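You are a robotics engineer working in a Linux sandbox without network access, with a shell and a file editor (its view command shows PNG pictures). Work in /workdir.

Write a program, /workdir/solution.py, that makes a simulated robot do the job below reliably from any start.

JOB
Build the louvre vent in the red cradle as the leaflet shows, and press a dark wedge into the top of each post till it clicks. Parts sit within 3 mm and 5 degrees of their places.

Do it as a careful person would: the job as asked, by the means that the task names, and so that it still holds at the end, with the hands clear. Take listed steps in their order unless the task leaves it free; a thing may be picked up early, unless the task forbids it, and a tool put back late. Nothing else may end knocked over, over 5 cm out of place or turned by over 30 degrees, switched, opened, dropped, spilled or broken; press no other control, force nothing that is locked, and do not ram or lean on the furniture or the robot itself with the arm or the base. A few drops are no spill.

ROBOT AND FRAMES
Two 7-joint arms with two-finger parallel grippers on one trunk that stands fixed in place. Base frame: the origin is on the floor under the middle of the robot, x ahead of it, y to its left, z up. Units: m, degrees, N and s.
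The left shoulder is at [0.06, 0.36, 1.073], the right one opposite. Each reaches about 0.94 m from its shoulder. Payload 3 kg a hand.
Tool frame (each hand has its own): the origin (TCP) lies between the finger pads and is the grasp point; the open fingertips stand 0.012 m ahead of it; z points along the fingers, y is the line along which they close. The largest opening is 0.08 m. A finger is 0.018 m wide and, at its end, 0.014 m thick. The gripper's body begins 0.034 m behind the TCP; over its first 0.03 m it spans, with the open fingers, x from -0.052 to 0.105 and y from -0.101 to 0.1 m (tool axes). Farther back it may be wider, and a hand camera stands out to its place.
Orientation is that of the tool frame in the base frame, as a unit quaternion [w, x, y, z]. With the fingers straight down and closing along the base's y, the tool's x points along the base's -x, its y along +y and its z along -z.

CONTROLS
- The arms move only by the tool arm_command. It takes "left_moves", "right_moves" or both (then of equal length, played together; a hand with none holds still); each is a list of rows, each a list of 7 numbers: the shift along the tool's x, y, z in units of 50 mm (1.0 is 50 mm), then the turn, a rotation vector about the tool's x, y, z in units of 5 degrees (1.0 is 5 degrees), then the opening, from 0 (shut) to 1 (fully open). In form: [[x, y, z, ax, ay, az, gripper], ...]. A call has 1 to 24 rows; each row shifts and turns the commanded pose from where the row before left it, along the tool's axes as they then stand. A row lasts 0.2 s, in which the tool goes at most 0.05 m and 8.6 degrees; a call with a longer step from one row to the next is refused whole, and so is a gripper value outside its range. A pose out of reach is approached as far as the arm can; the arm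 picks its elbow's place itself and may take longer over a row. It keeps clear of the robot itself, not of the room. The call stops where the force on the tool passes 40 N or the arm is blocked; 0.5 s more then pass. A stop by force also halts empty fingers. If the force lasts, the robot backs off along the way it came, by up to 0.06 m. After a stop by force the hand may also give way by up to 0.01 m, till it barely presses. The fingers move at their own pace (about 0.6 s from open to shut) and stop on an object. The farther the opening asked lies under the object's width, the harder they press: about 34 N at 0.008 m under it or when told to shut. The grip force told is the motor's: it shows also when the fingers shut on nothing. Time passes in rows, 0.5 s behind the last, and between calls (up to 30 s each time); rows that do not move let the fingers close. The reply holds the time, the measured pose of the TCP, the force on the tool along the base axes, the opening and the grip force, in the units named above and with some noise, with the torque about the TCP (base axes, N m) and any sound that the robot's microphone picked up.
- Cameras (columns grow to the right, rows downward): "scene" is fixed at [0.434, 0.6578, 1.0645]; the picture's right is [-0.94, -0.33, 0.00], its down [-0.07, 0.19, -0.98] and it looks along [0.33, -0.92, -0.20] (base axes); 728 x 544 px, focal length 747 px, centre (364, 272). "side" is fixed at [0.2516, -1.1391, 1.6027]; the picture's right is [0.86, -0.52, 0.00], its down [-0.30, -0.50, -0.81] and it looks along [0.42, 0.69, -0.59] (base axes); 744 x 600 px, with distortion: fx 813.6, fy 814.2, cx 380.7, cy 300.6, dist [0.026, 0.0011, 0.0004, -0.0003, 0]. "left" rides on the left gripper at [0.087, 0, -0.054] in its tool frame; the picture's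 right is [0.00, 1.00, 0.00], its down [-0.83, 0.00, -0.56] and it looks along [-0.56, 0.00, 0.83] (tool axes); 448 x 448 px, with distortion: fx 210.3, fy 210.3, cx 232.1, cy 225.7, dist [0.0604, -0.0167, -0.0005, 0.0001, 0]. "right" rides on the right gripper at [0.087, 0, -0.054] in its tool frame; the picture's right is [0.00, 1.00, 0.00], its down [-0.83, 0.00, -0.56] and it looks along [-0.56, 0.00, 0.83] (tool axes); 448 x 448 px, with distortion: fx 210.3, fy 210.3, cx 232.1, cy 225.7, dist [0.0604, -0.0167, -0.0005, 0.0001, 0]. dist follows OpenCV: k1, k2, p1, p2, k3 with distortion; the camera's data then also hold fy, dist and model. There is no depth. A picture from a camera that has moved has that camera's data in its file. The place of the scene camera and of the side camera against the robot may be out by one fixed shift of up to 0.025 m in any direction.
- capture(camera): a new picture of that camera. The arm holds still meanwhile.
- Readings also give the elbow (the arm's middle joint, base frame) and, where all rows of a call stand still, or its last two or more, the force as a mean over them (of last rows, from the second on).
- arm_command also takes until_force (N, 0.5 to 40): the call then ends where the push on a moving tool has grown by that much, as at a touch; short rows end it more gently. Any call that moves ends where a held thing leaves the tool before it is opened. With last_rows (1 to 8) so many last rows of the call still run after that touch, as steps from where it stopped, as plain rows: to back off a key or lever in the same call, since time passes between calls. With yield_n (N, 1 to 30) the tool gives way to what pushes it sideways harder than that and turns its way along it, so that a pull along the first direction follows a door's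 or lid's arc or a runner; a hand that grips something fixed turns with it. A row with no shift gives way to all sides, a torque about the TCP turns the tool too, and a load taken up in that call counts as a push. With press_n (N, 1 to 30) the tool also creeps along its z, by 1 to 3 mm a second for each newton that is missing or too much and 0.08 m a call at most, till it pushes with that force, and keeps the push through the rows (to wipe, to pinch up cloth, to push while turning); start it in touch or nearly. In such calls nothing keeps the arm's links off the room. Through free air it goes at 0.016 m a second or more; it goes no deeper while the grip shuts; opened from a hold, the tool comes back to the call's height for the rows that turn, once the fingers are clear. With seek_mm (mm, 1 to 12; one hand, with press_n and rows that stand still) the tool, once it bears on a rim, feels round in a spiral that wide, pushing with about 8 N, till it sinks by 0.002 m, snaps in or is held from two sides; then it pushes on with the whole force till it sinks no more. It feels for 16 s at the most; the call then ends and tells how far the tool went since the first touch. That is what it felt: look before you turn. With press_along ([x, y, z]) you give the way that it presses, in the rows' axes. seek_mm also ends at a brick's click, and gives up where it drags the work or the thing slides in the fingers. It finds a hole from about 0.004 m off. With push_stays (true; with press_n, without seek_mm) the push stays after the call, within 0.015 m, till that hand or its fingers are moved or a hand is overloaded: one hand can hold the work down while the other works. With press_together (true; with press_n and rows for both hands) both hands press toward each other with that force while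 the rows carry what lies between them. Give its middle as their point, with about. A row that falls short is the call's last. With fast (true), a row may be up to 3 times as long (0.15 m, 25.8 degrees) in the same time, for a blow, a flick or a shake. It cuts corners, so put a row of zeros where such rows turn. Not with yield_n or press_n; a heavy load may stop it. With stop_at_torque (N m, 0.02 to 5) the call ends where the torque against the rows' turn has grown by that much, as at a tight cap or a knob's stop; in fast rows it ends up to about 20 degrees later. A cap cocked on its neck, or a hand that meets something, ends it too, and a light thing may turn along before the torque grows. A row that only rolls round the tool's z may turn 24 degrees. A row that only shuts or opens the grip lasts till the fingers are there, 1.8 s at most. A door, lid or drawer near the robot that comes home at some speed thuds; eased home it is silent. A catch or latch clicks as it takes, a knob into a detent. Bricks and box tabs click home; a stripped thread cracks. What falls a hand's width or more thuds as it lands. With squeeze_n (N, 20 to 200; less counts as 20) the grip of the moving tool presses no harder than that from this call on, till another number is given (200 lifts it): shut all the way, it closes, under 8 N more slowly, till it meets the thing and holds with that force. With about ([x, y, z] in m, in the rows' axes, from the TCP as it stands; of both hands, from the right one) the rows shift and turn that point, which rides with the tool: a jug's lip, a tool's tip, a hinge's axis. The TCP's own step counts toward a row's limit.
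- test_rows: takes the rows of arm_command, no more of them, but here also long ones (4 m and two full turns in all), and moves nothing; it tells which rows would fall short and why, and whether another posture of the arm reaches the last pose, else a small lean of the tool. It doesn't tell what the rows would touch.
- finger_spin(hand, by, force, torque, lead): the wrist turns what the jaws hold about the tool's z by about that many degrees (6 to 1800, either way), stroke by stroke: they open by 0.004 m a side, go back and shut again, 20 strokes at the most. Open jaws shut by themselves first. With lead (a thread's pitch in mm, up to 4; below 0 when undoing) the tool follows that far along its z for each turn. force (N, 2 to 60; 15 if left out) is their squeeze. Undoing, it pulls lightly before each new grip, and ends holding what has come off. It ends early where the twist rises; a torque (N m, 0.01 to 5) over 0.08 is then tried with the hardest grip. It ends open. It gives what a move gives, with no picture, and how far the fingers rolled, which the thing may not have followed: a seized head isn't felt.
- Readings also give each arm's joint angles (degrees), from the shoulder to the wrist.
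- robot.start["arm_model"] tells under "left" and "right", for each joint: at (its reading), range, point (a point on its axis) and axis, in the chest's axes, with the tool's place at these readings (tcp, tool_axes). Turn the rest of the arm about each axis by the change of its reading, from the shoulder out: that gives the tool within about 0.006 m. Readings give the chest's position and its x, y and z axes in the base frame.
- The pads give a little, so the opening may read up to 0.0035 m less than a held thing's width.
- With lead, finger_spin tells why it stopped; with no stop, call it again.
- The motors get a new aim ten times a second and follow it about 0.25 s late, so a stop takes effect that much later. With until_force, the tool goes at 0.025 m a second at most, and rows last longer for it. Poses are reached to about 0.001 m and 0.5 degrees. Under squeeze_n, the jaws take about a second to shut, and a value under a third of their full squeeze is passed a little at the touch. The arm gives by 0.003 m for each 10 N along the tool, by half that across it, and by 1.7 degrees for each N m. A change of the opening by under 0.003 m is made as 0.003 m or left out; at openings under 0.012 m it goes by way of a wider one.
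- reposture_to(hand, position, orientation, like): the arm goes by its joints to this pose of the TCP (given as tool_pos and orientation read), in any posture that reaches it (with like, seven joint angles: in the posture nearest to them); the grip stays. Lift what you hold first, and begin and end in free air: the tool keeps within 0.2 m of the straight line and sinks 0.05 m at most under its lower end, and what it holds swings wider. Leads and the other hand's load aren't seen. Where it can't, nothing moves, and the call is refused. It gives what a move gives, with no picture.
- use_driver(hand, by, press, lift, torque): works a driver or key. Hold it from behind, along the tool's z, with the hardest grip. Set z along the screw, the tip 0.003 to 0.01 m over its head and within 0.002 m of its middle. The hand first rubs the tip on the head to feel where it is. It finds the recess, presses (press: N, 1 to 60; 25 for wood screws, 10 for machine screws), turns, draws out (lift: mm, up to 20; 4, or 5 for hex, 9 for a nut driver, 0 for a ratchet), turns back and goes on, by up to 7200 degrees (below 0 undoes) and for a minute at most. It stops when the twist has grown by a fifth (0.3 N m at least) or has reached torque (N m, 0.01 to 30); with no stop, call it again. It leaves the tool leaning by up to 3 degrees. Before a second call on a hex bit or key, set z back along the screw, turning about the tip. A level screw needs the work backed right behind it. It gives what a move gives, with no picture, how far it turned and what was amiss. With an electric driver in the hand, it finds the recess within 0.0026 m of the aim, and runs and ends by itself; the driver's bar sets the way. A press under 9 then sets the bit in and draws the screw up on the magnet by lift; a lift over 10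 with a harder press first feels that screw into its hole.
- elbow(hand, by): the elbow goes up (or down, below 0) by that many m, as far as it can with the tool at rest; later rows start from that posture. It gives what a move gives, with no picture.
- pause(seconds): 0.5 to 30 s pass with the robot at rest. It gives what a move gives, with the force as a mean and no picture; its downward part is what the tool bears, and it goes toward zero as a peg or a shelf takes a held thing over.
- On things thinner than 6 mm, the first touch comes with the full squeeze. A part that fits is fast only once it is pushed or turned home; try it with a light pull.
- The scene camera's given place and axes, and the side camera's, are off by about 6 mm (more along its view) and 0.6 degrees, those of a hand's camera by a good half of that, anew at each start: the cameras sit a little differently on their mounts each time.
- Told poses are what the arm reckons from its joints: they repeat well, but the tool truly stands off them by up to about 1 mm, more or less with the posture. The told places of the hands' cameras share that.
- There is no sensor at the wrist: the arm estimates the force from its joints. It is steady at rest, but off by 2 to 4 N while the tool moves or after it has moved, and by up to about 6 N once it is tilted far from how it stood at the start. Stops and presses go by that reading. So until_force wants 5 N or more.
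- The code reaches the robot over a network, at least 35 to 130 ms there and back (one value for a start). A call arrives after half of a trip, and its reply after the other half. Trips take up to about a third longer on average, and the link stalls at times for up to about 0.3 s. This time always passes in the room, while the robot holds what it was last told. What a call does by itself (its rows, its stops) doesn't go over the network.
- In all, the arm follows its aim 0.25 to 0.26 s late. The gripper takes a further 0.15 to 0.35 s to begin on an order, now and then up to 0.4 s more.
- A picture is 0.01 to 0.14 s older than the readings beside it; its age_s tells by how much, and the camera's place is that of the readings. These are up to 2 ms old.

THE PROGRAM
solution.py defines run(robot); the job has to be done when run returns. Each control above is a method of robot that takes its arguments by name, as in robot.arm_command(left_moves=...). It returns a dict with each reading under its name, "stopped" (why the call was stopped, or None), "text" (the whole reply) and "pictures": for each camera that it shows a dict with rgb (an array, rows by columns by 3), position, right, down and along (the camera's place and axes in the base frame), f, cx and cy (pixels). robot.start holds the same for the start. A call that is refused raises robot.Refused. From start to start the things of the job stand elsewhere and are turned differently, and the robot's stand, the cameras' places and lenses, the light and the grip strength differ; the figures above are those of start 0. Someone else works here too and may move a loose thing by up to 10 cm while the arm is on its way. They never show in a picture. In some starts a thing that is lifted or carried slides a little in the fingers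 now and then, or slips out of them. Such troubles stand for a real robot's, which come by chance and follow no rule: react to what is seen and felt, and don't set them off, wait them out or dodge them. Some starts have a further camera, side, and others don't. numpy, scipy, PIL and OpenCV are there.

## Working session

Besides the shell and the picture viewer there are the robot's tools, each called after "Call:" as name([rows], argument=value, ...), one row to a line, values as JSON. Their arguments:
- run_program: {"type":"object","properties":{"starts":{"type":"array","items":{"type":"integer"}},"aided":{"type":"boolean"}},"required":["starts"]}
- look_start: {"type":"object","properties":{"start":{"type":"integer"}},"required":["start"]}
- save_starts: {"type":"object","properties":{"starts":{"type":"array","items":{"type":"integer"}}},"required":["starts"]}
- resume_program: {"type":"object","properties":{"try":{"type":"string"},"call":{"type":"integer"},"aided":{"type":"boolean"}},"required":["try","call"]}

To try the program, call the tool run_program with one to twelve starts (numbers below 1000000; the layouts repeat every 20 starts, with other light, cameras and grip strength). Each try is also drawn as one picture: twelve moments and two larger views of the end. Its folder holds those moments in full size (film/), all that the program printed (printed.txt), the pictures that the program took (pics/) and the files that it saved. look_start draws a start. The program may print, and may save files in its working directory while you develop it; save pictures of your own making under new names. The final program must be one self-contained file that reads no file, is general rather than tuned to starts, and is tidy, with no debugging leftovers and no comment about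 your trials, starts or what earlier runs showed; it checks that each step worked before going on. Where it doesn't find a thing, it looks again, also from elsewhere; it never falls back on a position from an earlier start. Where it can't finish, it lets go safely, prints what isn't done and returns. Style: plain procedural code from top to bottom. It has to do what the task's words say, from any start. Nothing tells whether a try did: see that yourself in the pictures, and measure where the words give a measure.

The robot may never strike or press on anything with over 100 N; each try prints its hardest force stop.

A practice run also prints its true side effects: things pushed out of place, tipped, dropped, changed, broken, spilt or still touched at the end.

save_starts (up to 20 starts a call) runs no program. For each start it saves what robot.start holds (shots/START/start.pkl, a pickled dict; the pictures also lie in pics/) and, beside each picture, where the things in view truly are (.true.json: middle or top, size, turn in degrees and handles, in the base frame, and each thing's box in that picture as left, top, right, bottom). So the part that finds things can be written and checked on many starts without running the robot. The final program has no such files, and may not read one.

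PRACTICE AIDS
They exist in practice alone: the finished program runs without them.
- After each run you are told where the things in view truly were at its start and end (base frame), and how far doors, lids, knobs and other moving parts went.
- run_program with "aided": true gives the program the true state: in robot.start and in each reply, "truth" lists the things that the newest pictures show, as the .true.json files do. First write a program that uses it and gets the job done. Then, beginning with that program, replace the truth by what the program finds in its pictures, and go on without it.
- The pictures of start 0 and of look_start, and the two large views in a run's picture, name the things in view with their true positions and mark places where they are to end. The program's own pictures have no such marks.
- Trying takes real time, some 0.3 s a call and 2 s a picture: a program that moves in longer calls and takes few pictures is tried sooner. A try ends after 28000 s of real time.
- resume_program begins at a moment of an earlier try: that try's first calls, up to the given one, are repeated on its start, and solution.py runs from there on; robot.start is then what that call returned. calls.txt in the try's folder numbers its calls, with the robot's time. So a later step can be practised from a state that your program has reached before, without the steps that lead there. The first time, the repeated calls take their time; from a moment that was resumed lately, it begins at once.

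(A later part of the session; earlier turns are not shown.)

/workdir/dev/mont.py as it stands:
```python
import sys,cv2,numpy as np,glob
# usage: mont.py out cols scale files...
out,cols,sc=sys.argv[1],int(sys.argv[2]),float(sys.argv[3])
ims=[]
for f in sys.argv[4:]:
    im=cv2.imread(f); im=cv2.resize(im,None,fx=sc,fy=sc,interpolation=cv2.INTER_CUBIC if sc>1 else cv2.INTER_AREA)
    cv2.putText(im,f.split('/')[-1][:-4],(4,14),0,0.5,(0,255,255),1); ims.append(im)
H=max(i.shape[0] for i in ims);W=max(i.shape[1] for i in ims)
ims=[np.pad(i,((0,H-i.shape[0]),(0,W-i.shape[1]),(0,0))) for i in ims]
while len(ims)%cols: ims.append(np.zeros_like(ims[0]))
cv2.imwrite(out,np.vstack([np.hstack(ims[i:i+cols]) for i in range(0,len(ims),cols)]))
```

```bash
cd /workdir && cat src/6_job.py
```

```text
# ---------------------------------------------------------------- picking up and seating

# Where a wedge is tried: along the pads, where the camera judges its place least well, and across them.
PECKS = sorted(itertools.product((0, 0.0016, -0.0016, 0.0032, -0.0032), (0, 0.0013, -0.0013)),
               key=lambda place: abs(place[0]) + 1.6 * abs(place[1]))


def lifts_along(robot, hand, rail):
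    """Draw the held part a little way out of a rail; whether the rail rises with it."""
    move(robot, hand, [at(z=0.013) @ pose_of(hand)], pace=0.004)
    view = look(robot, hand)
    track(view, 'cradle')
    track_seated(view, rail)
    share, length, _ = edge_support(view, model_of([rail]), np.eye(4))
    return share < DOUBTFUL and length > 100


def pick(robot, name, hand, grip):
    """Take a part with this grip, unless it turns out to lie so differently that a new plan is due."""
    giver = where[name][0] if where[name][0] in hands else None
    height, expected = max(sky(), heights(blocks_of([name]))[1].max() + 0.02), pose_of(name)
    if not giver:
        park(robot, other_than(hand))
    hands[hand]['aperture'] = rate(hand, name, expected, [grip], surroundings(name))[1][0]
    travel(robot, hand, raised(hand, expected @ grip[0], height), height)
    for first in (True, False):
        observe(robot, hand, name, anywhere=first)
        distance, angle = miss(pose_of(name), expected)
        if distance > 0.02 or angle > 15:
            return
        goal = pose_of(name) @ grip[0]
        hover = raised(hand, goal, heights(blocks_of([name]))[1].max() + 0.015)
        if pose_of(hand)[2, 3] - hover[2, 3] < 0.035:
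            break
        move(robot, hand, [at(z=0.03) @ hover, hover])
    if clearance(goal @ bulk_of(hand)[None], surroundings(name))[0] < -0.001:
        setbacks.append((hand, goal))
        return
    up = unit((0, 0, 1) - goal[:3, 1] * goal[2, 1])  # along the pads, so that they pass a tilted part
    move(robot, hand, [frame(0.03 * up) @ goal])
    dip = 0.009 if grip[0][2, 2] > -0.6 and 'rail' not in name else 0
    if creep(robot, hand, [frame(0.022 * up) @ goal, frame(-dip * up) @ goal], 8) and dip:
        move(robot, hand, [at(z=0.0005) @ pose_of(hand)])
    high, opening = (pose_of(hand) - goal)[:3, 3] @ up, hands[hand]['aperture']
    if high < 0.005:
        set_fingers(robot, hand, 0)
    if abs(hands[hand]['opening'] - grip[1]) > 0.003:
        set_fingers(robot, hand, opening)
        move(robot, hand, [frame(0.04 * up) @ pose_of(hand)], pace=0.02)
        setbacks.append((hand, goal))
        if where[name][0] is None:
            lose(name)
        raise Trouble(f'the fingers did not get hold of the {kind(name)}')
    goal, place = frame(high * (dip > 0) * up) @ goal, where[name]
    where[name] = hand, inv(goal) @ pose_of(name)
    hands[hand]['width'] = grip[1]
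    if giver:
        set_fingers(robot, giver, hands[giver]['width'] + 0.02)
        move(robot, giver, retreat(pose_of(giver)))
    elif 'rail' in str(place[0]) and lifts_along(robot, hand, place[0]):
        creep(robot, hand, [at(z=-0.002) @ goal])
        if (pose_of(hand) - goal)[2, 3] > 0.004:
            feel(robot, hand)
        where[name] = place
        set_fingers(robot, hand, opening)
        setbacks.append((hand, goal))
        raise Trouble(f'the {kind(name)} binds in its seat')
    else:
        move(robot, hand, [at(z=0.013) @ goal, at(z=0.03) @ goal], pace=0.02)


def hold_out(robot, name):
    """Hold a part upright from the side, where the other hand can best take it."""
    hand, held = where[name]
    cost, tool = offering(hand, inv(held), obstacles())
    if np.isfinite(cost):
        park(robot, other_than(hand))
        if miss(pose_of(hand), tool)[1] > 20:  # by way of straight down, so that the wrist bends to the right side
            travel(robot, hand, raised(hand, at(*tool[:3, 3], swing_and_yaw(tool)[1]) @ DOWN, sky()))
        travel(robot, hand, tool)
        observe(robot, hand)


def set_down(robot, name):
    """Lay a held part on the bench where there is room; it has to be looked for afterwards."""
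    (hand, held), tool = where[name], DOWN
    if 'rail' in name:  # level along its length; if it is on edge, tilted so that it tips onto its underside
        lean = np.degrees(np.arctan(held[2, 0] / held[0, 0]))
        tool = DOWN @ frame(turn=(-36 * round(held[1, 2]), 0, 0)) @ frame(turn=(0, lean, 0))
    bulk, middle = bulk_of(hand), tool @ inv(pose_of(hand)) @ middle_of(name)
    tool = at(*-middle[:2, 3], -heights(tool @ bulk)[0].min()) @ tool
    spots = [seat_pose(('bench', i), name) for i in range(len(BENCH_SPOTS))] + origins
    tools = np.array([spot @ at(yaw=yaw) @ tool for spot in spots for yaw in (0, 180, 90, 270)])
    room = np.minimum(clearance(tools[:, None] @ bulk, blocks_of(fixed_things())), 0.04)
    goal = tools[np.argmax(room - 0.002 * strain(hand, tools))]
    park(robot, other_than(hand))
    travel(robot, hand, at(z=0.05) @ goal)
    creep(robot, hand, [at(z=-0.01) @ goal])
    lose(name)
    set_fingers(robot, hand, hands[hand]['width'] + 0.02)
    move(robot, hand, [pose_of(hand) @ at(z=-0.03), raised(hand, pose_of(hand) @ at(z=-0.04), sky())], pace=0.025)


def drag(robot, name, hand, first, last):
    """Press the fingertips on a loose part and draw it along."""
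    park(robot, other_than(hand))
    hands[hand]['aperture'] = 0
    travel(robot, hand, raised(hand, first, heights(blocks_of([name]))[1].max() + 0.015))
    creep(robot, hand, [at(z=-0.01) @ first], 6)
    shift, down = at(*(last - first)[:2, 3]), (-first[2, :3]).tolist()
    follow(robot, hand, [shift @ pose_of(hand)], pace=0.006, press_n=7, press_along=down)
    put(name, None, shift @ pose_of(name))
    lose(name)
    move(robot, hand, [at(z=0.03) @ pose_of(hand)], pace=0.015)


def viewpoint(hand, tool):
    """A pose near the tool's goal from which the hand's camera sees both ends of the cradle past a held rail."""
    eye, bulk, around, cradle = hands[hand]['eye'], bulk_of(hand), obstacles(), pose_of('cradle')
    marks = SHAPES['cradle']['marks']
    ends = moved(cradle, np.concatenate([marks[marks[:, 0] > 0.12], marks[marks[:, 0] < -0.12]]))
    best = -np.inf, tool
    for yaw, x, y, z in itertools.product((0, 90, -90), (-0.04, 0, 0.04, 0.08), (0, -0.14, 0.14), (0, 0.05)):
        pose = cradle @ at(yaw=yaw) @ inv(cradle) @ tool
        pose = raised(hand, frame((pose @ (x, y, 0, 0))[:3] * (1, 1, 0)) @ pose, sky() + z)
        local = moved(inv(pose @ eye), ends)
        seen = abs(local[:, :2]).max(1) < 0.92 * local[:, 2]
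        seen &= ~hidden((pose @ eye)[:3, 3], ends, np.concatenate([pose @ bulk, around]))
        shares = [end.mean() for end in np.array_split(seen, 2)]
        worth = min(shares) + sum(shares) / 4 - abs(y) - 2 * z - abs(x) - 0.05 * strain(hand, pose)
        if worth > best[0] and clearance(pose @ bulk[None], around)[0] > 0.012:
            best = worth, pose
    return best[1]


def feel(robot, hand):
    """Feel round for the hole with the part bearing on its rim."""
    down = (-pose_of(hand)[2, :3]).tolist()
    return note(robot.arm_command(**{hand + '_moves': [[0] * 7] * 5}, press_n=10, seek_mm=3, press_along=down))


def peck(robot, hand, goal, depth):
    """Try a wedge at place after place, since feeling round would turn it in the fingers; whether it went in."""
    across = goal[:3, 1]
    for forth, aside in PECKS:
        aim = frame(forth * np.cross(across, (0, 0, 1)) + aside * across) @ goal
        rise = max(0.001, depth + 0.008 - (pose_of(hand) - goal)[2, 3])
        creep(robot, hand, [at(z=rise) @ pose_of(hand), at(z=depth + 0.008) @ aim, at(z=0.004) @ aim], 6)
        if (pose_of(hand) - goal)[2, 3] < 0.007:
            return True
    return False


def clicked_since(count):
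    return any('snap' in sound or 'click' in sound for sound in sounds[count:])


def press_home(robot, hand, since):
    """Press straight down, harder each time, till there is a click."""
    floor = at(z=-0.02) @ pose_of(hand)
    for force in (20, 28, 36):
        if not clicked_since(since):
            follow(robot, hand, [floor], pace=0.002, until_force=force)


def insert(robot, name, seat, twin, final):
    """Set the held part into a seat and keep hold of it. False if so much has changed that a new plan is due."""
    (hand, held), holder, expected = where[name], seat[0], seat_pose(seat, name)
    depth = 0 if holder == 'bench' else SEATS[kind(holder), kind(name)][1]

    def tool(lift):
        return at(z=lift) @ seat_pose(seat, name) @ twin @ inv(where[name][1])

    def changed():
        distance, angle = miss(inv(where[name][1]), inv(held))
        return miss(seat_pose(seat, name), expected)[0] > 0.02 or distance > 0.006 or angle > 6

    park(robot, other_than(hand))
    travel(robot, hand, viewpoint(hand, tool(0)) if 'rail' in name else raised(hand, tool(0), sky()))
    observe(robot, hand, holder, anywhere=True)
    if changed():
        return False
    if 'rail' in name:
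        travel(robot, hand, tool(depth + 0.022))
    elif pose_of(hand)[2, 3] > tool(depth + 0.04)[2, 3]:
        move(robot, hand, [at(z=pose_of(hand)[2, 3] - tool(0)[2, 3] - 0.005) @ tool(0), tool(depth + 0.022)])
    for _ in range(3):
        observe(robot, hand, holder)
        if changed():
            return False
        if kind(name) == 'wedge' and depth:
            since, entered = len(sounds), peck(robot, hand, tool(0), depth)
            if entered and final:
                press_home(robot, hand, since)
            if entered and clicked_since(since):
                clicked.add(name)
            if name in clicked or entered and not final:
                return True
        else:
            creep(robot, hand, [tool(depth + 0.012), tool(-0.003)])
            if (pose_of(hand) - tool(0))[2, 3] > 0.004 and depth:
                feel(robot, hand)
            observe(robot, hand)
            high = (pose_of(name) - seat_pose(seat, name))[2, 3]
            if high < 0.004 and miss(pose_of(name), seat_pose(seat, name) @ twin)[0] < 0.008:
                return True
        rise = np.clip((tool(depth + 0.022) - pose_of(hand))[2, 3], 0.02, 0.06)
        move(robot, hand, [at(z=rise) @ pose_of(hand)], pace=0.02)
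    setbacks.append((hand, tool(0)))
    misfits.append(name)
    if misfits.count(name) % 2 == 0:
        set_down(robot, name)
    raise Trouble(f'the {kind(name)} does not go into its seat')


def release(robot, name, seat, twin, opening):
    hand = where[name][0]
    put(name, None if seat[0] == 'bench' else seat[0], seat_pose(seat, name) @ twin)
    set_fingers(robot, hand, opening)
    move(robot, hand, [at(z=0.035) @ pose_of(hand)], pace=0.025)
    observe(robot, hand, name)


def is_in(name, seat):
    """Whether a part, as last seen, is well within its tolerance of the seat."""
    if where[name][0] != seat[0]:
        return False
    middle = frame(SHAPES[kind(name)]['marks'].mean(0))
    distance, angle = min((miss(middle_of(name), seat_pose(seat, name) @ twin @ middle) for twin in SYMMETRY),
                          key=itemgetter(1))
    if kind(name) == 'wedge':
        return distance < 0.012
    return distance < 0.0028 and angle < (1.5 if 'rail' in name else 4.5)


def sits(name, seat):
    return is_in(name, seat) and (kind(name) != 'wedge' or name in clicked)


def room_for(name, goal):
    """A racked post that keeps the hands from a loose part, and a spot on the bench where it would not."""
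    for post in [other for other in family('rack') if kind(other) == 'post']:
        place = where[post]
        for spot in sorted(free_spots(post), key=lambda spot: -miss(seat_pose(spot, post), middle_of(name))[0]):
            put(post, None, seat_pose(spot, post))
            helps = np.isfinite(best_grip(name, goal)[0]) or where[name][0] is None and best_drag(name)
            where[post] = place
            if helps:
                return post, spot


def advance(robot, name, goal):
    """Do the next thing that brings a part nearer to its goal seat."""
    if where[name][0] in hands:
        cost, seat, twin, opening = best_seat(name, goal)
        if np.isfinite(cost):
            if insert(robot, name, seat, twin, seat == goal):
                release(robot, name, seat, twin, opening)
            return
        if 'rail' in name and abs(where[name][1][1, 2]) > 0.5:
            return set_down(robot, name)
        if inv(where[name][1])[2, 2] > -0.6:
            hold_out(robot, name)
    cost, hand, grip = best_grip(name, goal)
    if np.isinf(cost) and 'rail' in name and where[name][0] is None:  # it may only have been seen from afar
        track(view_from(robot, *overlook(middle_of(name)[:2, 3])), name, anywhere=True)
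        cost, hand, grip = best_grip(name, goal)
    if np.isfinite(cost):
        return pick(robot, name, hand, grip)
    if where[name][0] in hands:
        set_down(robot, name)
    elif where[name][0] is None and (plan := best_drag(name)):
        return drag(robot, name, *plan)
    elif detour := goal[0] != 'bench' and room_for(name, goal):
        for _ in range(5):
            if where[detour[0]][0] is not None:
                advance(robot, *detour)
        return
    if where[name][0] is None:
        lose(name)
    raise Trouble(f'no arm can bring the {kind(name)} to its seat')


# ---------------------------------------------------------------- the job

STEPS = [('cradle', 'bottom rail'), ('bottom rail', 'slat'), ('bottom rail', 'post'),
         ('bottom rail', 'top rail'), ('top rail', 'wedge')]


def unfilled(holder, part):
    """The holder's seats for this kind of part that are not yet filled, and the parts that are left for them."""
    seats = [(holder, i) for i in range(len(SEATS[holder, part][0]))]
    parts = [name for name in where if kind(name) == part]
    return ([seat for seat in seats if not any(sits(name, seat) for name in parts)],
            [name for name in parts if not any(sits(name, seat) for seat in seats)])


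def next_task(goals, parts):
    """The part and the seat to work on: the seat that is hardest to reach, and a loose part before a racked one."""
    return max(min((best_grip(name, goal)[0] - 30 * (where[name][0] is None), name, goal) for name in parts)
               for goal in goals)[1:]


def fill(robot, holder, part):
    """Fill all the holder's seats for this kind of part, hop by hop, and see that each part sits."""
    task, troubles, shaken = None, 0, False
    for _ in range(80):
        try:
            if shaken:
                shaken = False
                back_off(robot)
            for name in load_of('left') + load_of('right'):
                if name != task[0]:
                    set_down(robot, name)
            for thing in sorted(lost, key=lambda thing: thing not in FIXTURES):
                find(robot, thing, near=(pose_of(thing), 0.4, 85 if thing in FIXTURES else 180))
            goals, parts = unfilled(holder, part)
            if not goals:
                return
            if task is None or task[0] in clicked or task[1] not in goals:
                task = next_task(goals, parts)
            elif part == 'post' and where[task[0]][0] in hands:  # rather into the other mortise than a long way round
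                name, chosen = task
                task = name, min([chosen, *goals], key=lambda goal: best_seat(name, goal)[0] + 25 * (goal != chosen))
            advance(robot, *task)
        except (Trouble, robot.Refused) as trouble:
            print(trouble)
            troubles, shaken = troubles + 1, True
            if not any(load_of(hand) for hand in hands):
                task = None
            if troubles > 10:
                break
    raise Trouble(f'the {part} does not come to sit')


def run(robot):
    start = robot.start
    for hand in ('left', 'right'):
        chest = np.array(start['chest position']) + np.array(start['arm_model'][hand]['point'][1]) @ start['chest axes']
        hands[hand] = {'shoulder': chest, 'aperture': 0.08, 'mount': np.eye(4), 'green': np.zeros(3),
                       'home': list(start[hand + '_joint angles'])}
    note(start)
    steps = list(STEPS)
    try:
        survey(robot)
        while steps:
            fill(robot, *steps[0])
            del steps[0]
        print('The vent is built.')
    except (Trouble, robot.Refused) as trouble:
        print(f'Not done, because {trouble}:', ', '.join(f'{part} on {holder}' for holder, part in steps))
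    for hand in sorted(hands, key=load_of, reverse=True):
        try:
            for name in load_of(hand):
                set_down(robot, name)
            park(robot, hand)
        except (Trouble, robot.Refused) as trouble:
            print(trouble)
```

```bash
cd /workdir && sed -n 225,275p runs/046_start371/log.txt | cut -c1-200; grep -n -i -E "stop" runs/046_start371/calls.txt | cut -c1-250 | head
```

```text
   look 108 left t=236 faint 22
     fit slat 2      0.67 (e0.69 c0.85 L470) d [-0.   0.3  0.3] mm [-0.   0.2 -0. ] deg
     fit cradle      0.88 (e0.88 c0.83 L2874) d [-0.1 -0.1  0.1] mm [ 0.   0.1 -0.1] deg
     fit bottom rail 0.77 (e0.86 c0.51 L781) d [ 0.3 -0.1  0.2] mm [-0. -0.  0.] deg
    follow 109 left err [ 0.9 -0.  19.5] [ 0.3  0.2 -0. ] F [-1.9  3.   1.5] o 0.0399 TOUCH
    feel [ -0.6   0.1 -13.6] F [-1.5  3.1  0.8] it sank and bears again, or is held from two sides; the comm
   look 111 left t=242 faint 21
     fit slat 2      0.68 (e0.70 c0.88 L394) d [-0.2 -0.1 -0.1] mm [-0.1  0.1 -0. ] deg
    fingers left 0.062 -> 0.062 0.0 [-1.6  3.1  0.5]
   look 114 left t=244 faint 22
     fit cradle      0.83 (e0.83 c0.85 L3164) d [-0.   0.1 -0.1] mm [0.1 0.1 0. ] deg
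     fit bottom rail 0.70 (e0.83 c0.46 L622) d [ 0.1 -0.   0.2] mm [-0. -0.  0.] deg
     fit slat 2      0.85 (e0.88 c0.99 L325) d [ 0.1 -0.1 -0.1] mm [0.9 0.1 0.1] deg
PICK 114 t=244 post 2 right w14 lean -28 x0 z115 [0.6809 0.1869 0.7504|0.4 0.2 -89.9]
    travel 115 left [0.47 0.45 1.08] q [0.5, -22.8, -11.8, 140.8, -5.3, 61.7, -8.0] est [  0.395  61.528 -12.356]
    travel 116 right [0.681 0.186 0.916] q [49.5, 52.5, -8.7, 68.5, -19.7, 40.7, 58.5] est [ 0.674 42.311 61.921]
   look 117 right t=253 faint 25
     fit rack        0.87 (e0.87 c0.89 L2102) d [ 1.2 -0.8  1.6] mm [-0.   0.2  0.3] deg
     discover rack right 0.87 [0.7202 0.2759 0.7405|0.2 0.2 -89.7]
     fit post 2      0.90 (e0.92 c0.73 L548) d [ 0.  -0.1  0.5] mm [-0.2  0.1  0.1] deg
    follow 119 right err [-0.3 -0.1  0.6] [-0.2  0.1  0.1] F [ 0.6 -2.   1.8] o 0.0356 
    fingers right 0 -> 0.0139 31.3 [ 0.7 -2.   1.7]
>>> the post has slipped out of the fingers
FIND 124 post 2
    travel 125 right [ 0.47 -0.45  1.08] q [15.9, -25.5, -26.1, 140.8, -12.0, 62.8, -2.5] est [  0.394  61.701 -12.594]
    follow 126 left err [-1.3  1.7  0.9] [ 0.1  0.  -0.1] F [ 0.1  3.1 -0.4] o 0.0799 
    travel 126 left [0.641 0.185 0.957] q [14.2, 17.0, 2.6, 113.4, -1.1, 49.6, 17.3] est [ 0.525 49.674 16.635]
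   look 127 left t=271 faint 20
     fit cradle      0.84 (e0.84 c0.69 L2236) d [-0.5 -2.5 -0. ] mm [-0.3  0.  -0. ] deg
     fit rack        0.79 (e0.80 c0.90 L1644) d [-0.1  2.   0.8] mm [ 0.1  0.1 -0.3] deg
     discover post 2 left 0.52 [0.6977 0.1852 0.7916|26.9 -27.2 -83.7]
     fit post 2      0.82 (e0.85 c0.96 L321) d [ 0.  -0.  -0.1] mm [0.2 0.1 0.1] deg
     locate post 2 0.97 rack
PICK 127 t=271 post 2 right w14 lean -28 x0 z115 [0.6821 0.1860 0.7517|0.5 -0.1 -90.0]
    travel 128 left [0.47 0.45 1.08] q [-0.7, -23.2, -11.0, 141.3, -4.8, 61.6, -8.6] est [  0.393  61.555 -12.628]
    follow 129 right err [ 0.2 -2.  -0.5] [-0.   0.  -0.2] F [ 1.5 -0.2  1.9] o 0.036 
    travel 129 right [0.681 0.186 0.917] q [48.8, 52.4, -7.7, 68.4, -20.9, 40.7, 59.1] est [ 0.674 42.275 62.02 ]
   look 130 right t=282 faint 25
     fit rack        0.86 (e0.86 c0.92 L2104) d [ 0.2 -1.9  1. ] mm [-0.   0.1  0.3] deg
     discover rack right 0.86 [0.7204 0.2758 0.7405|0.1 0.0 -89.8]
     fit post 2      0.90 (e0.92 c0.77 L558) d [ 0.  -0.1  0.4] mm [-0.1  0.1  0.1] deg
    follow 131 right err [-0.8  2.4 -0.4] [-0.1  0.2  0.3] F [ 0.8 -1.5  0.9] o 0.036 
    follow 132 right err [-0.2 -1.  -0.8] [-0.  -0.3 -0.1] F [ 1.1 -0.3  1.8] o 0.036 
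    fingers right 0 -> 0.0139 31.2 [1.3 0.3 1.7]
INSERT 134 t=291 post 2 ('bottom rail', 0)
    travel 135 right [ 0.862 -0.049  1.013] q [7.3, 59.6, 23.9, 45.3, -1.1, 56.1, -43.7] est [  0.711  57.671 -50.588]
   look 136 right t=294 faint 27
     fit post 2      0.77 (e0.81 c0.56 L587) d [-0.2  0.1  1.4] mm [0.1 0.2 0. ] deg
     fit cradle      0.88 (e0.88 c0.78 L1959) d [3.  1.1 0.3] mm [ 0.  -0.   0.3] deg
     discover cradle right 0.88 [0.7617 0.0090 0.7405|0.1 -0.2 150.2]
     fit bottom rail 0.82 (e0.91 c0.52 L604) d [ 0.  -0.1  0.2] mm [ 0. -0. -0.] deg
```

```bash
cd /workdir && sed -n 70,150p runs/046_start363/log.txt | cut -c1-200
```

```text
     fit bottom rail 0.94 (e0.95 c0.76 L1450) d [1.8 1.  1.6] mm [ 0.  -0.4 -0.1] deg
    follow 18 right err [-0.1  0.2 -0.2] [0.1 0.3 0.1] F [ 0.  -0.5 -0.4] o 0.0659 
    fingers right 0 -> 0.0437 39.7 [-0.8 -0.3 -0.3]
INSERT 20 t=54 bottom rail ('cradle', 0)
    travel 21 right [ 0.792 -0.164  0.915] q [19.5, 48.7, -6.9, 68.1, 6.0, 63.8, 40.1] est [ 0.673 63.533 42.658]
   look 22 right t=57 faint 18
     fit bottom rail 0.89 (e0.90 c0.82 L1297) d [ 0.4 -0.7  0.9] mm [-0.1 -0.2 -0.1] deg
    travel 23 right [ 0.792 -0.163  0.816] q [19.1, 56.7, -6.2, 68.8, 6.6, 55.0, 40.2] est [ 0.672 54.815 43.149]
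   look 24 right t=59 faint 15
     fit bottom rail 0.89 (e0.90 c0.78 L1338) d [-0.1  0.1 -0.3] mm [-0.  -0.1  0.1] deg
     fit cradle      0.73 (e0.74 c0.94 L839) d [-8.   1.2 -1.1] mm [-0.  -0.   0.4] deg
    follow 25 right err [ 0.4 -0.3 11.9] [-0.1 -0.3  0.2] F [-0.3 -1.8 -0.1] o 0.0437 TOUCH
    feel [-2.2  0.1 -3.8] F [ 0.3 -2.   0.1] it sank and bears again, or is held from two sides; the comm
   look 27 right t=67 faint 16
     fit bottom rail 0.88 (e0.88 c0.78 L1309) d [-0.   0.2  0.4] mm [ 0.  -1.6 -0.3] deg
   look 29 right t=68 faint 16
     fit bottom rail 0.87 (e0.87 c0.82 L1338) d [-0.2  0.2  0.1] mm [ 0.  -0.2  0. ] deg
     fit cradle      0.91 (e0.92 c0.85 L995) d [-0.4 -0.4 -1.6] mm [ 0.2  0.1 -0.2] deg
    follow 30 right err [ 0.6 -0.7  9.3] [-0.2 -0.6 -0.1] F [-1.2 -1.  -0.6] o 0.0437 TOUCH
    feel [-11.6   4.4  -6.5] F [3.1 1.  2.5] 
   look 32 right t=87 faint 17
     fit bottom rail 0.90 (e0.90 c0.82 L1303) d [-0.1 -0.2  2.2] mm [-0.  -1.   0.1] deg
   look 34 right t=89 faint 15
     fit bottom rail 0.91 (e0.92 c0.82 L1315) d [-0.2 -0.1 -0.3] mm [ 0.  -0.2 -0.1] deg
     fit cradle      0.91 (e0.92 c0.83 L879) d [ 0.   1.  -0.9] mm [0.3 0.1 0.1] deg
    follow 35 right err [ 0.7 -0.2 12.9] [-0.2 -0.4  0.3] F [ 0.7 -2.2 -1.5] o 0.0437 TOUCH
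    feel [-4.   0.2 -4.3] F [ 0.3  0.2 -0.5] it sank and bears again, or is held from two sides; the comm
   look 37 right t=98 faint 16
     fit bottom rail 0.88 (e0.89 c0.78 L1279) d [0.2 0.1 0.4] mm [ 0.  -1.9  0.2] deg
>>> the bottom rail does not go into its seat
INSERT 41 t=103 bottom rail ('cradle', 0)
    travel 42 right [ 0.798 -0.169  0.912] q [11.5, 52.8, 6.8, 60.5, -10.3, 70.9, -42.7] est [  0.688  70.475 -44.953]
   look 43 right t=106 faint 19
     fit bottom rail 0.90 (e0.91 c0.78 L1311) d [-0.3  0.4  0.2] mm [ 0.  -0.2  0. ] deg
     fit cradle      0.84 (e0.85 c0.85 L1290) d [13.  -0.6 -0.6] mm [ 0.1 -0.1 -0.1] deg
     discover cradle right 0.78 [0.7868 -0.1631 0.7373|0.1 0.3 152.3]
    travel 44 right [ 0.787 -0.163  0.812] q [1.7, 55.7, 19.5, 75.4, -25.8, 49.0, -122.9] est [   0.654   46.153 -133.049]
   look 45 right t=112 faint 16
     fit bottom rail 0.91 (e0.92 c0.70 L1331) d [ 0.   0.2 -0.6] mm [ 0.  -0.3  0.2] deg
     fit cradle      0.94 (e0.96 c0.96 L843) d [ 0.5  2.  -1.2] mm [-0.2 -0.2  0.1] deg
    follow 46 right err [1.1 0.1 5.7] [-0.6 -0.2  0.2] F [ 2.6  1.7 -0.3] o 0.0437 TOUCH
   look 47 right t=116 faint 16
     fit bottom rail 0.95 (e0.95 c0.66 L1324) d [-0.3  0.   0.1] mm [ 0.  -1.2 -0.1] deg
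    fingers right 0.066 -> 0.0655 0.1 [-0.3  0.1  0.5]
   look 50 right t=118 faint 17
     fit cradle      0.96 (e0.97 c0.78 L2841) d [-1.  -0.4  0.4] mm [ 0.  -0.2 -0. ] deg
     fit bottom rail 0.93 (e0.97 c0.56 L1522) d [0.1 0.  0.1] mm [-0.   0.1 -0. ] deg
PICK 50 t=118 slat 1 left w40 lean -20 x0 z104 [0.8110 0.2148 0.7480|0.0 -0.1 -44.7]
    follow 51 right err [1.6 0.4 1.2] [ 0.  -0.1  0. ] F [-0.1 -1.1 -1. ] o 0.0655 
    travel 51 right [ 0.47 -0.45  1.08] q [-19.5, -22.7, 6.6, 140.7, 3.0, 61.8, -14.8] est [  0.396  61.744 -12.305]
    travel 52 left [0.811 0.215 0.903] q [12.4, 44.6, 1.8, 80.0, -24.8, 47.7, 74.9] est [ 0.643 47.271 73.775]
   look 53 left t=127 faint 21
     fit rack        0.89 (e0.89 c0.98 L1808) d [ 0.6 -1.   0.3] mm [ 0.1  0.3 -0.3] deg
     discover rack left 0.07 [0.7410 0.2401 0.7373|0.0 0.0 -27.9]
     fit slat 1      0.86 (e0.89 c0.98 L274) d [-0.  -0.   0.2] mm [ 0.1 -0.1 -0. ] deg
    follow 54 left err [-0.2  2.1 -0.5] [ 0.2 -0.2 -0.1] F [-0.1 -0.1 -0.5] o 0.062 
    follow 55 left err [ 0.6 -0.3 -0.1] [ 0.2 -0.2 -0.1] F [-0.3 -0.4  0.5] o 0.062 
    fingers left 0 -> 0.0402 39.7 [-0.1 -0.6  0.5]
INSERT 57 t=137 slat 1 ('bottom rail', 0)
    travel 58 left [ 0.727 -0.133  0.992] q [14.9, 56.4, 36.1, 57.0, -20.0, 57.0, -31.3] est [  0.694  56.214 -44.548]
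   look 59 left t=141 faint 24
     fit slat 1      0.82 (e0.84 c0.92 L470) d [-0.7  0.3  1.5] mm [0.2 0.7 0. ] deg
     fit cradle      0.89 (e0.90 c0.74 L2555) d [-1.7  0.3  0.3] mm [-0.   0.1 -0.1] deg
     discover cradle left 0.90 [0.7881 -0.1655 0.7385|0.1 -0.1 152.2]
     fit bottom rail 0.84 (e0.91 c0.54 L1136) d [0.  0.  0.1] mm [-0.  -0.1 -0. ] deg
   look 61 left t=146 faint 22
     fit slat 1      0.67 (e0.68 c0.90 L479) d [-0.2 -0.3 -0.4] mm [ 0.   0.1 -0. ] deg
     fit cradle      0.87 (e0.87 c0.79 L2895) d [ 0.5 -0.8  0.3] mm [-0.1  0.1 -0. ] deg
     fit bottom rail 0.87 (e0.87 c0.68 L1220) d [-0.  -0.   0.1] mm [ 0.  -0.1 -0. ] deg
    follow 62 left err [ 0.3  0.5 18.2] [0.1 0.3 0.2] F [-0.2  0.6  0.4] o 0.0402 TOUCH
    feel [  0.1   1.1 -13.4] F [ 0.9 -0.8  0.7] it sank and bears again, or is held from two sides; the comm
   look 64 left t=152 faint 21
     fit slat 1      0.72 (e0.74 c0.93 L356) d [ 0.  -0.4  0.8] mm [-0. -0. -0.] deg
    fingers left 0.062 -> 0.062 0.1 [ 0.8 -0.6  0.5]
   look 67 left t=155 faint 23
     fit cradle      0.84 (e0.84 c0.83 L3217) d [-0.3  0.3  0.7] mm [ 0.1  0.1 -0. ] deg
     fit bottom rail 0.78 (e0.78 c0.69 L1140) d [0.2 0.1 0.3] mm [-0.  -0.1 -0. ] deg
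     fit slat 1      0.77 (e0.79 c0.93 L386) d [ 0.  -0.1 -0.2] mm [ 0.3 -0.  -0. ] deg
PICK 67 t=155 slat 1 right w6 lean -12 x0 z105 [0.7279 -0.1334 0.7684|0.1 -0.7 -162.7]
    travel 68 left [0.47 0.45 1.08] q [-35.5, -24.5, 21.2, 140.9, 10.1, 62.4, -20.7] est [  0.394  61.536 -12.751]
    travel 69 right [ 0.728 -0.133  0.912] q [4.0, 33.3, 16.5, 100.3, -16.3, 36.2, 11.8] est [ 0.576 35.098  2.751]
```

```bash
cd /workdir && ls runs/046_start371 | grep -v '^v[0-9]' | head -20; sed -n 118,128p runs/046_start371/calls.txt | cut -c1-200; grep -n -E "follow|feel|HEARD" runs/046_start371/log.txt | tail -22 | cut -c1-160; cat src/4_move.py
```

```text
calls.txt
film
film.png
log.txt
pic002.pkl
pic004.pkl
pic007.pkl
pic010.pkl
pic013.pkl
pic016.pkl
pic018.pkl
pic024.pkl
pic026.pkl
pic029.pkl
pic032.pkl
pic035.pkl
pic041.pkl
pic043.pkl
pic045.pkl
pic048.pkl
118 256.9 s arm_command
119 259.1 s arm_command
120 260.4 s arm_command
121 261.6 s arm_command
122 262.5 s elbow
123 263.4 s arm_command
124 264.3 s elbow
125 267.9 s arm_command
126 270.9 s arm_command
127 270.9 s capture
128 278.1 s arm_command
289:    follow 144 right err [ 2.1 -0.4  1. ] [0.1 0.  0.2] F [ 0.7 -0.3  1.1] o 0.0201 
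296:    follow 148 left err [-0.   0.1  0.1] [ 0.1 -0.1 -0.3] F [ 1.1  3.7 -0.2] o 0.066 
309:    follow 155 left err [ 0.4 -0.2  3.5] [ 0.   0.1 -0.1] F [-0.2  1.4  1.8] o 0.0436 TOUCH
318:    follow 160 left err [ 2.6  0.3 -0.8] [-0.2 -0.1 -0.3] F [-1.   0.8  0.7] o 0.0657 
326:    follow 166 right err [ 0.1 -0.5 -0. ] [-0.1 -0.3 -0.1] F [ 1.4 -0.4  1. ] o 0.0657 
329:    follow 169 right err [ 2.3 -0.2  1.9] [ 0.2  0.3 -0.1] F [ 1.4 -0.4 -0.2] o 0.0436 
340:    follow 173 right err [ 0.3 -0.5  4. ] [-0.  -0.2  0. ] F [-1.2 -0.9  1.5] o 0.0436 TOUCH
349:    follow 178 right err [ 2.2  0.3 -0.3] [ 0.1  0.  -0.1] F [ 1.2 -1.5  0.9] o 0.0657 
359:    follow 184 left err [-0.4  0.6 -0.6] [-0.1 -0.2  0.1] F [-1.6  2.8  0.1] o 0.0416 
362:    follow 188 left err [-1.  -2.3 -2.3] [ 0.3 -0.1 -0.2] F [-3.3  0.2  0. ] o 0.0191 
375:    follow 191 left err [0.  0.4 1.1] [0.1 0.1 0.2] F [-2.6  2.7  1.2] o 0.0191 
376:      HEARD snap
377:    follow 192 left err [ 0.1 -0.8 15. ] [-0.7 -0.3  0. ] F [-0.5  2.4  3.8] o 0.0191 TOUCH
385:    follow 196 left err [2.  0.6 0.3] [-0.1 -0.2 -0.2] F [0.2 2.2 1.4] o 0.0422 
394:    follow 201 left err [ 0.  -0.6 -1.2] [ 0.  -0.  -0.1] F [-0.3  3.   1.2] o 0.0422 
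397:    follow 204 left err [1.9 0.4 0.9] [-0.2 -0.3  0.3] F [0.7 4.3 0.3] o 0.0191 
410:    follow 207 left err [0.1 0.2 0.4] [-0.1  0.1 -0.1] F [-0.7  4.   2.1] o 0.0191 
411:    follow 208 left err [ 0.3 -0.9 15.6] [-0. -0. -0.] F [-0.8  2.3  2.5] o 0.0195 TOUCH
412:      HEARD snap
413:    follow 209 left err [ 0.8 -0.9 13.6] [-0.3 -0.6 -0. ] F [-3.5  3.5 22.2] o 0.0195 
415:    follow 211 left err [ -1.3   1.1 -12.6] [0.4 0.5 0. ] F [-0.8  1.7  1.2] o 0.0422 
422:    follow 214 left err [-1.3 -0.8  1.8] [0.1 0.3 0.1] F [-0.8  0.9  0.9] o 0.0422 


# ---------------------------------------------------------------- moving and looking

def note(reply):
    """Take over the readings of a reply."""
    for hand, state in hands.items():
        w, x, y, z = reply[hand + '_orientation']
        pose = frame(reply[hand + '_tool_pos'])
        pose[:3, :3] = Rotation.from_quat([x, y, z, w]).as_matrix()
        where[hand] = None, pose
        state['opening'], state['force'] = reply[hand + '_opening'], np.array(reply[hand + '_wrist_force'])
        state['joints'] = reply[hand + '_joint angles']
    if reply.get('heard'):
        sounds.append(str(reply['heard']))
    for hand, state in hands.items():
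        for name in load_of(hand):
            if state['opening'] < max(state['width'] - 0.005, state['width'] / 2):
                lose(name)
                raise Trouble(f'the {kind(name)} has slipped out of the fingers')
    return reply


def lose(name):
    """Note that a thing is not where it was thought to be; it is likely to lie below there."""
    lost.add(name)
    if kind(name) not in (*FIXTURES, 'slat'):
        end_for_end[name] = 0
    if where[name][0] is not None:
        where[name] = None, at(*middle_of(name)[:2, 3], bench['top'])


def other_than(hand):
    return 'left' if hand == 'right' else 'right'


def load_of(hand):
    return family(hand)[1:]


def follow(robot, hand, poses, pace=0.049, **options):
    """Move the tool through the poses; the reply of the last call."""
    rows, last = [], pose_of(hand)
    for pose in poses:
        shift, turn = (inv(last) @ pose)[:3, 3], turn_of(inv(last) @ pose)
        count = int(max(norm(shift) / pace, norm(turn) / 8.5)) + 1
        for i in range(count):
            step = shift @ frame(turn=turn * i / count)[:3, :3]
            rows.append(np.r_[step / count / 0.05, turn / count / 5, hands[hand]['aperture'] / 0.08].tolist())
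        last = pose
    for first in range(0, len(rows), 24):
        reply = note(robot.arm_command(**{hand + '_moves': rows[first:first + 24]}, **options))
        if reply['stopped']:
            break
    return reply


def miss(pose, goal):
    """The distance and the angle between two poses."""
    return norm(pose[:3, 3] - goal[:3, 3]), norm(turn_of(inv(pose) @ goal))


def move(robot, hand, poses, **options):
    """Move through free air to the last of the poses, and check the arrival."""
    for _ in range(2):
        stopped = follow(robot, hand, poses, **options)['stopped']
        if stopped:
            setbacks.append((hand, poses[-1]))
            lost.update({'cradle', 'rack'} & set(where))
            raise Trouble(f'the {hand} hand was stopped: {stopped}')
        distance, angle = miss(pose_of(hand), poses[-1])
        if distance < 0.005 and angle < 2:
            return
        poses = poses[-1:]
    setbacks.append((hand, poses[-1]))
    raise Trouble(f'the {hand} arm fell short')


def creep(robot, hand, poses, force=7):
    """Move slowly through the poses until something is touched; whether it was."""
    for rest in (poses, poses[-1:], poses[-1:]):
        if follow(robot, hand, rest, pace=0.004, until_force=force)['stopped']:
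            return True
        if miss(pose_of(hand), poses[-1])[0] < 0.004:
            break
    return False


def set_fingers(robot, hand, aperture):
    hands[hand]['aperture'] = min(aperture, 0.08)
    return note(robot.arm_command(**{hand + '_moves': [[0, 0, 0, 0, 0, 0, hands[hand]['aperture'] / 0.08]]}))


def bulk_of(hand):
    """The blocks of a hand and its load, in the tool frame."""
    return inv(pose_of(hand)) @ np.concatenate([hand_blocks(hand), blocks_of(load_of(hand))])


def raised(hand, pose, height):
    """The pose lifted until the hand and its load are above the height."""
    return at(z=max(0, height - heights(pose @ bulk_of(hand))[0].min())) @ pose


def swing_and_yaw(pose):
    swing = aimed((0, 0, 0), -pose[:3, 2])
    level = inv(swing) @ pose @ DOWN
    return turn_of(swing), np.degrees(np.arctan2(level[1, 0], level[0, 0]))


def travel(robot, hand, goal, height=0.0):
    """Go up, over everything and down to the goal, turning the way that the last joint allows."""
    start, height = pose_of(hand), max(height, sky())
    (swing, yaw), (last_swing, last_yaw) = swing_and_yaw(start), swing_and_yaw(goal)
    first, last = raised(hand, start, height), raised(hand, goal, height)
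    routes = []
    for turn in (last_yaw - yaw + 180) % 360 - 180 + np.array([0, 360, -360]):
        count = int(max(miss(first, last)[0] / 0.046, np.hypot(turn, norm(last_swing - swing)) / 8)) + 2
        share = np.linspace(0, 1, count)[:, None]
        way = frame(first[:3, 3] + share * (last - first)[:3, 3], swing + share * (last_swing - swing))
        way = way @ frame(turn=(yaw + share * turn) * (0, 0, 1)) @ DOWN
        routes.append((abs(np.diff(posture(hand, way)[2])).max() > 120, count, way))
    way = [raised(hand, pose, height) for pose in min(routes, key=itemgetter(0, 1))[2]]
    leaflet, bulk = blocks_of(name for name in where if name == 'leaflet'), bulk_of(hand)
    for pose in way[1:-1]:
        while posture(hand, pose)[0] > FULL_STRETCH or clearance(pose @ bulk[None], leaflet)[0] < 0.02:
            pose[:2, 3] += 0.005 * unit(hands[hand]['shoulder'][:2] - pose[:2, 3])
    ends = [pose for pose, end in ((way[0], start),) if miss(pose, end)[0] > 0.002]
    move(robot, hand, ends + way[1:] + [goal] * int(miss(way[-1], goal)[0] > 0.002))


def park(robot, hand):
    """Take a hand out of the other's way, and unwind its shoulder if that has turned far."""
    state = hands[hand]
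    rest = at(0.47, state['shoulder'][1] * 1.25, 1.08) @ DOWN
    if miss(pose_of(hand), rest)[0] > 0.03:
        travel(robot, hand, rest)
    if max(abs(state['joints'][0]), abs(state['joints'][2])) > 45:
        unwind(robot, hand, rest)


def unwind(robot, hand, pose):
    """Go to a pose in free air by the joints, in a posture like that at the start."""
    x, y, z, w = Rotation.from_matrix(pose[:3, :3]).as_quat()
    try:
        note(robot.reposture_to(hand=hand, position=pose[:3, 3].tolist(), orientation=[w, x, y, z],
                                like=hands[hand]['home']))
    except robot.Refused:
        note(robot.elbow(hand=hand, by=0.2))


def back_off(robot):
    """Lift both hands clear of everything; an arm whose shoulder or wrist has turned over is unwound at the side."""
    for hand, state in hands.items():
        overturned = abs(state['joints'][0]) > 100 or state['joints'][1] < -45 or abs(state['joints'][4]) > 158
        clear = raised(hand, pose_of(hand), sky())
        if miss(pose_of(hand), clear)[0] > 0.002:
            follow(robot, hand, [clear], pace=0.02)
        if overturned:
            aside = at(0.47, state['shoulder'][1] * 1.25, 1.1) @ DOWN
            follow(robot, hand, [raised(hand, at(*aside[:2, 3] - clear[:2, 3]) @ clear, sky() + 0.06)])
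            unwind(robot, hand, aside)
        else:
            note(robot.elbow(hand=hand, by=0.2))


def look(robot, hand):
    return develop(robot.capture(camera=hand)['pictures'][hand], hand)
```

```bash
cd /workdir && python3 dev/mont.py /tmp/m.jpg 3 1.0 runs/046_start363/v022.jpg runs/046_start363/v024.jpg runs/046_start363/v029.jpg runs/046_start363/v034.jpg runs/046_start363/v043.jpg runs/046_start363/v045.jpg; cat src/5_track.py
```

```text
# ---------------------------------------------------------------- keeping track of things

PLAIN, SURE, DOUBTFUL, ABSENT = 0.75, 0.62, 0.45, 0.3  # merits of a fit
SEAT_BONUS = {'slat': 0.15, 'post': 0.15, 'wedge': 0.28}  # a fit in a seat is less likely to be chance
LOOKOUTS = [('right', at(0.66, -0.30, 1.12)), ('left', at(0.66, 0.20, 1.12)), ('right', at(0.70, -0.05, 1.06)),
            ('left', at(0.68, 0.42, 1.06)), ('right', at(0.70, -0.50, 1.06)), ('left', at(0.66, 0.05, 1.06, -70)),
            ('right', at(0.66, -0.15, 1.06, 70)), ('left', at(0.56, 0.15, 1.04)), ('right', at(0.56, -0.25, 1.04))]


def track(view, name, anywhere=False):
    """Update a thing that rests on the bench, with all it holds; it may have been shifted. Tell the merit."""
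    start = where[name]
    if name in FIXTURES:
        where[name] = None, at(*start[1][:2, 3], bench['top'], turn_of(start[1])[2])
        worth = best_fit(view, name, middle_of(name), [(0.003, 0.003, 0.001, 0.3, 0.3, 1),
                                                       (0.012, 0.012, 0.001, 0.3, 0.3, 5)])
    elif kind(name) in RESTS:
        worth = fit_loose(view, name, view)
    else:
        worth = best_fit(view, name, middle_of(name), [(0.003, 0.003, 0.003, 2, 2, 2), (0.01, 0.01, 0.008, 6, 6, 6)])
    if worth < SURE or anywhere:
        found, pose = discover(view, name, (start[1], 0.16, 60))
        if found > worth + 0.05:
            worth, where[name] = found, (None, pose)
    if worth < DOUBTFUL:
        where[name] = start
    elif name in FIXTURES:
        bench['top'] += 0.3 * (pose_of(name)[2, 3] - bench['top'])
    return worth


def track_seated(view, name):
    """Update a part that sits in a holder, where it has a little play and may lean."""
    holder, pose = where[name]
    poses = [seat @ twin for seat in SEATS[kind(holder), kind(name)][0] for twin in SYMMETRY]
    where[name] = holder, min(poses, key=lambda seat: norm(seat - pose))
    if 'rail' not in name:
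        spreads = [(0.0003, 0.0003, 0.001, 0.7, 0.7, 0.7), (0.001, 0.001, 0.005, 3, 3, 2)]
    elif len(family(name)) > 1:
        spreads = [(0.0006, 0.0005, 0.0005, 0.3, 0.2, 0.2)]
    else:
        spreads = [(0.0006, 0.0005, 0.0005, 0.3, 0.2, 0.2), (0.002, 0.002, 0.004, 3, 2, 1)]
    return best_fit(view, name, pose_of(name), spreads)


def track_held(view, name):
    """Update a part in the fingers, where it can slide along the pads, mostly downward, and turn on them."""
    pivot, aside = pose_of(where[name][0]), 0.0012 if kind(name) == 'wedge' else 0.005
    twist = 6 if kind(name) == 'slat' else 0.5
    upward = pose_of(name)[:3, 2] @ pivot[:3, :3]
    pivot = pivot @ frame(turn=(0, np.degrees(np.arctan2(upward[0], upward[2])), 0))
    return best_fit(view, name, pivot, [(0.0004, 0.0004, 0.0004, 0.3, 0.6, 0.5), (0.0006, 0.0004, 0.006, 0.3, 0.6, 0.5),
                                        (0.0006, 0.0004, 0.002, 0.3, 3, twist), (aside, 0.0006, 0.006, 0.5, 8, 1)])


def which_end_up(view, name):
    """Weigh up where a stray part's top is: by a post's split tenon, a wedge's thick end or a rail's slots."""
    holder, pose = where[name]
    if holder not in (None, *hands) or end_for_end.get(name, 1) > 0.4:
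        end_for_end.pop(name, None)
        return
    marks, middle, shares = SHAPES[kind(name)]['marks'], END_OVER_END[kind(name)][2, 3] / 2, []
    telling = abs(marks[:, 2] - middle) > middle * (0.85 if kind(name) == 'post' else 0.99)
    if 'rail' in name:
        face_on = abs(line_of_sight(view, name)[:3, 2] @ pose_of(name)[:3, 2]) > 0.5
        telling = (abs(marks[:, :2]) < (0.13, 0.02)).all(1) & face_on
    for turn in (np.eye(4), END_OVER_END[kind(name)]):
        where[name] = holder, pose @ turn
        settle(view, name, middle_of(name), (0.002, 0.002, 0.002, 1, 6 if kind(name) == 'wedge' else 2, 1))
        model = model_of([name])
        model.update(marks=model['marks'][telling], runs=model['runs'][telling])
        share, length, _ = edge_support(view, model, np.eye(4))
        shares.append(share + 4 / (length + 10))  # edges out of sight speak neither for nor against
    evidence = end_for_end[name] + shares[0] - shares[1]
    end_for_end[name] = abs(evidence)
    if evidence >= 0:
        where[name] = holder, pose


def observe(robot, hand, name=None, anywhere=False):
    """Look from where the hand is; update the hand's load, and the named thing with its holders."""
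    view = look(robot, hand)
    for part in load_of(hand):
        if track_held(view, part) < ABSENT:
            follow(robot, hand, [pose_of(hand)])
    chain = [name] if name in where else []
    while chain and where[chain[0]][0] not in (None, *hands):
        chain.insert(0, where[chain[0]][0])
    for thing in chain:
        if where[thing][0] in hands:
            best_fit(view, thing, middle_of(thing), [(0.003, 0.003, 0.003, 1, 1, 1), (0.008, 0.008, 0.008, 5, 5, 5)])
            continue
        if where[thing][0] is None:
            gone = sight(view, thing) > 0.1 and track(view, thing, anywhere) < DOUBTFUL
        else:
            gone = track_seated(view, thing) < ABSENT and len(family(thing)) == 1 and sight(view, thing) > 0.3
        if gone:
            lose(thing)
            raise Trouble(f'the {kind(thing)} is not where it was')
    for part in load_of(hand) + chain[-1:]:
        which_end_up(view, part)
    return view


def view_from(robot, hand, pose):
    park(robot, other_than(hand))
    if not load_of(hand):
        hands[hand]['aperture'] = 0.08
    travel(robot, hand, pose @ DOWN)
    view = observe(robot, hand)
    for name in ('cradle', 'rack'):
        if name in where and name not in lost and sight(view, name) > 0.5:
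            track(view, name)
    return view


def overlook(point, side=0):
    """A hand and a pose from which it looks down on a point, or slantwise from one side."""
    y = np.clip(point[1] + 0.13 * side, -0.6, 0.6)
    return 'left' if y > 0 else 'right', at(np.clip(point[0] - 0.04, 0.5, 0.74), y, sky() + 0.06, -25 * side)


def locate(view, name, near):
    """How well the picture shows the thing where it fits best, loose or in a seat; and that place."""
    start = where[name]
    worth, pose = discover(view, name, near)
    where[name] = None, pose
    options = [(worth * min(1, 0.4 + sight(view, name)), where[name])]
    for seat in free_seats(name):
        put(name, seat[0], seat_pose(seat, name))
        if merit(view, name) > ABSENT / 2 and kind(name) in RESTS:
            options.append((track_seated(view, name) + SEAT_BONUS[kind(name)], where[name]))
    where[name] = start
    return max(options, key=itemgetter(0))


def confirm(robot, name, first, near):
    """Look at a find from a second place, and tell its merit; a small loose part has to fit both pictures."""
    places = [overlook(middle_of(name)[:2, 3], side) for side in (0, 1, -1)]
    apart = [min(0.08, miss(pose @ DOWN @ hands[hand]['eye'], first['camera'])[0]) for hand, pose in places]
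    second = view_from(robot, *places[np.argmax(apart)])
    if where[name][0] is not None:
        return track_seated(second, name) + SEAT_BONUS[kind(name)]
    if kind(name) not in RESTS:
        worth, where[name] = locate(second, name, near)
        return worth
    fit_loose(second, name, first)
    settle(first, name, line_of_sight(second, name), (0.0005, 0.0005, 0.002, 1, 1, 0.5))
    views = first, second
    return 0.1 + np.average([merit(view, name) for view in views], weights=[0.01 + sight(view, name) for view in views])


def find(robot, name, views=(), near=None):
    """Look for a thing in these views, then from place after place."""
    start = where[name]
    lookouts = [] if views else [overlook(pose_of(name)[:2, 3], side) for side in (0, 1, -1)]
    lookouts += LOOKOUTS[len(views):]
    while views or lookouts:
        views = views or [view_from(robot, *lookouts.pop(0))]
        worth, where[name], view = max(((*locate(view, name, near), view) for view in views), key=itemgetter(0))
        if worth > DOUBTFUL and (worth < PLAIN or kind(name) in RESTS and where[name][0] is None):
            worth = confirm(robot, name, view, near)
        if worth > SURE:
            lost.discard(name)
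            return
        where[name], views = start, ()
    raise Trouble(f'the {kind(name)} is not to be found')


def survey(robot):
    """Calibrate both cameras and find the things of the job."""
    views = []
    for hand, pose in LOOKOUTS[:2]:
        for nudge in (at(), at(x=-0.06, z=-0.05), at(x=-0.1, z=-0.1), at(x=0.04, z=-0.1)):
            travel(robot, hand, nudge @ pose @ DOWN)
            view = look(robot, hand)
            if calibrate(view):
                views.append(view)
                break
        else:
            raise Trouble(f"the {hand} hand's camera does not show its fingers")
    bench['front'] = max(front_edge(view) for view in views)
    where['leaflet'] = None, at(x=1, yaw=-90)
    worth, pose = max((discover(view, 'leaflet', (pose_of('leaflet'), 1, 45)) for view in views), key=itemgetter(0))
    where['leaflet'] = None, pose
    if worth < DOUBTFUL:
        del where['leaflet']
    for name in ('cradle', 'rack', 'top rail', 'bottom rail'):
        where[name] = None, np.eye(4)
        lost.add(name)
        for part in ('slat', 'wedge') * (name == 'rack'):
            where.update({f'{part} {i + 1}': ('rack', seat) for i, seat in enumerate(SEATS['rack', part][0])})
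        find(robot, name, views)
    bench.update(top=(pose_of('cradle')[2, 3] + pose_of('rack')[2, 3]) / 2, doubt=0.001)
    for rail in pose_of('bottom rail'), pose_of('top rail'):
        origins.append(at(*rail[:2, 3], bench['top'], turn_of(rail)[2]))
    view = view_from(robot, *overlook(pose_of('rack')[:2, 3]))
    where.update({f'post {i + 1}': ('rack', seat) for i, seat in enumerate(SEATS['rack', 'post'][0])})
    for name in family('rack')[1:]:
        if sight(view, name) > 0.3 and track_seated(view, name) < ABSENT:
            lose(name)
    for name in sorted(lost):
        find(robot, name, [view, *views])
```

View /tmp/m.jpg

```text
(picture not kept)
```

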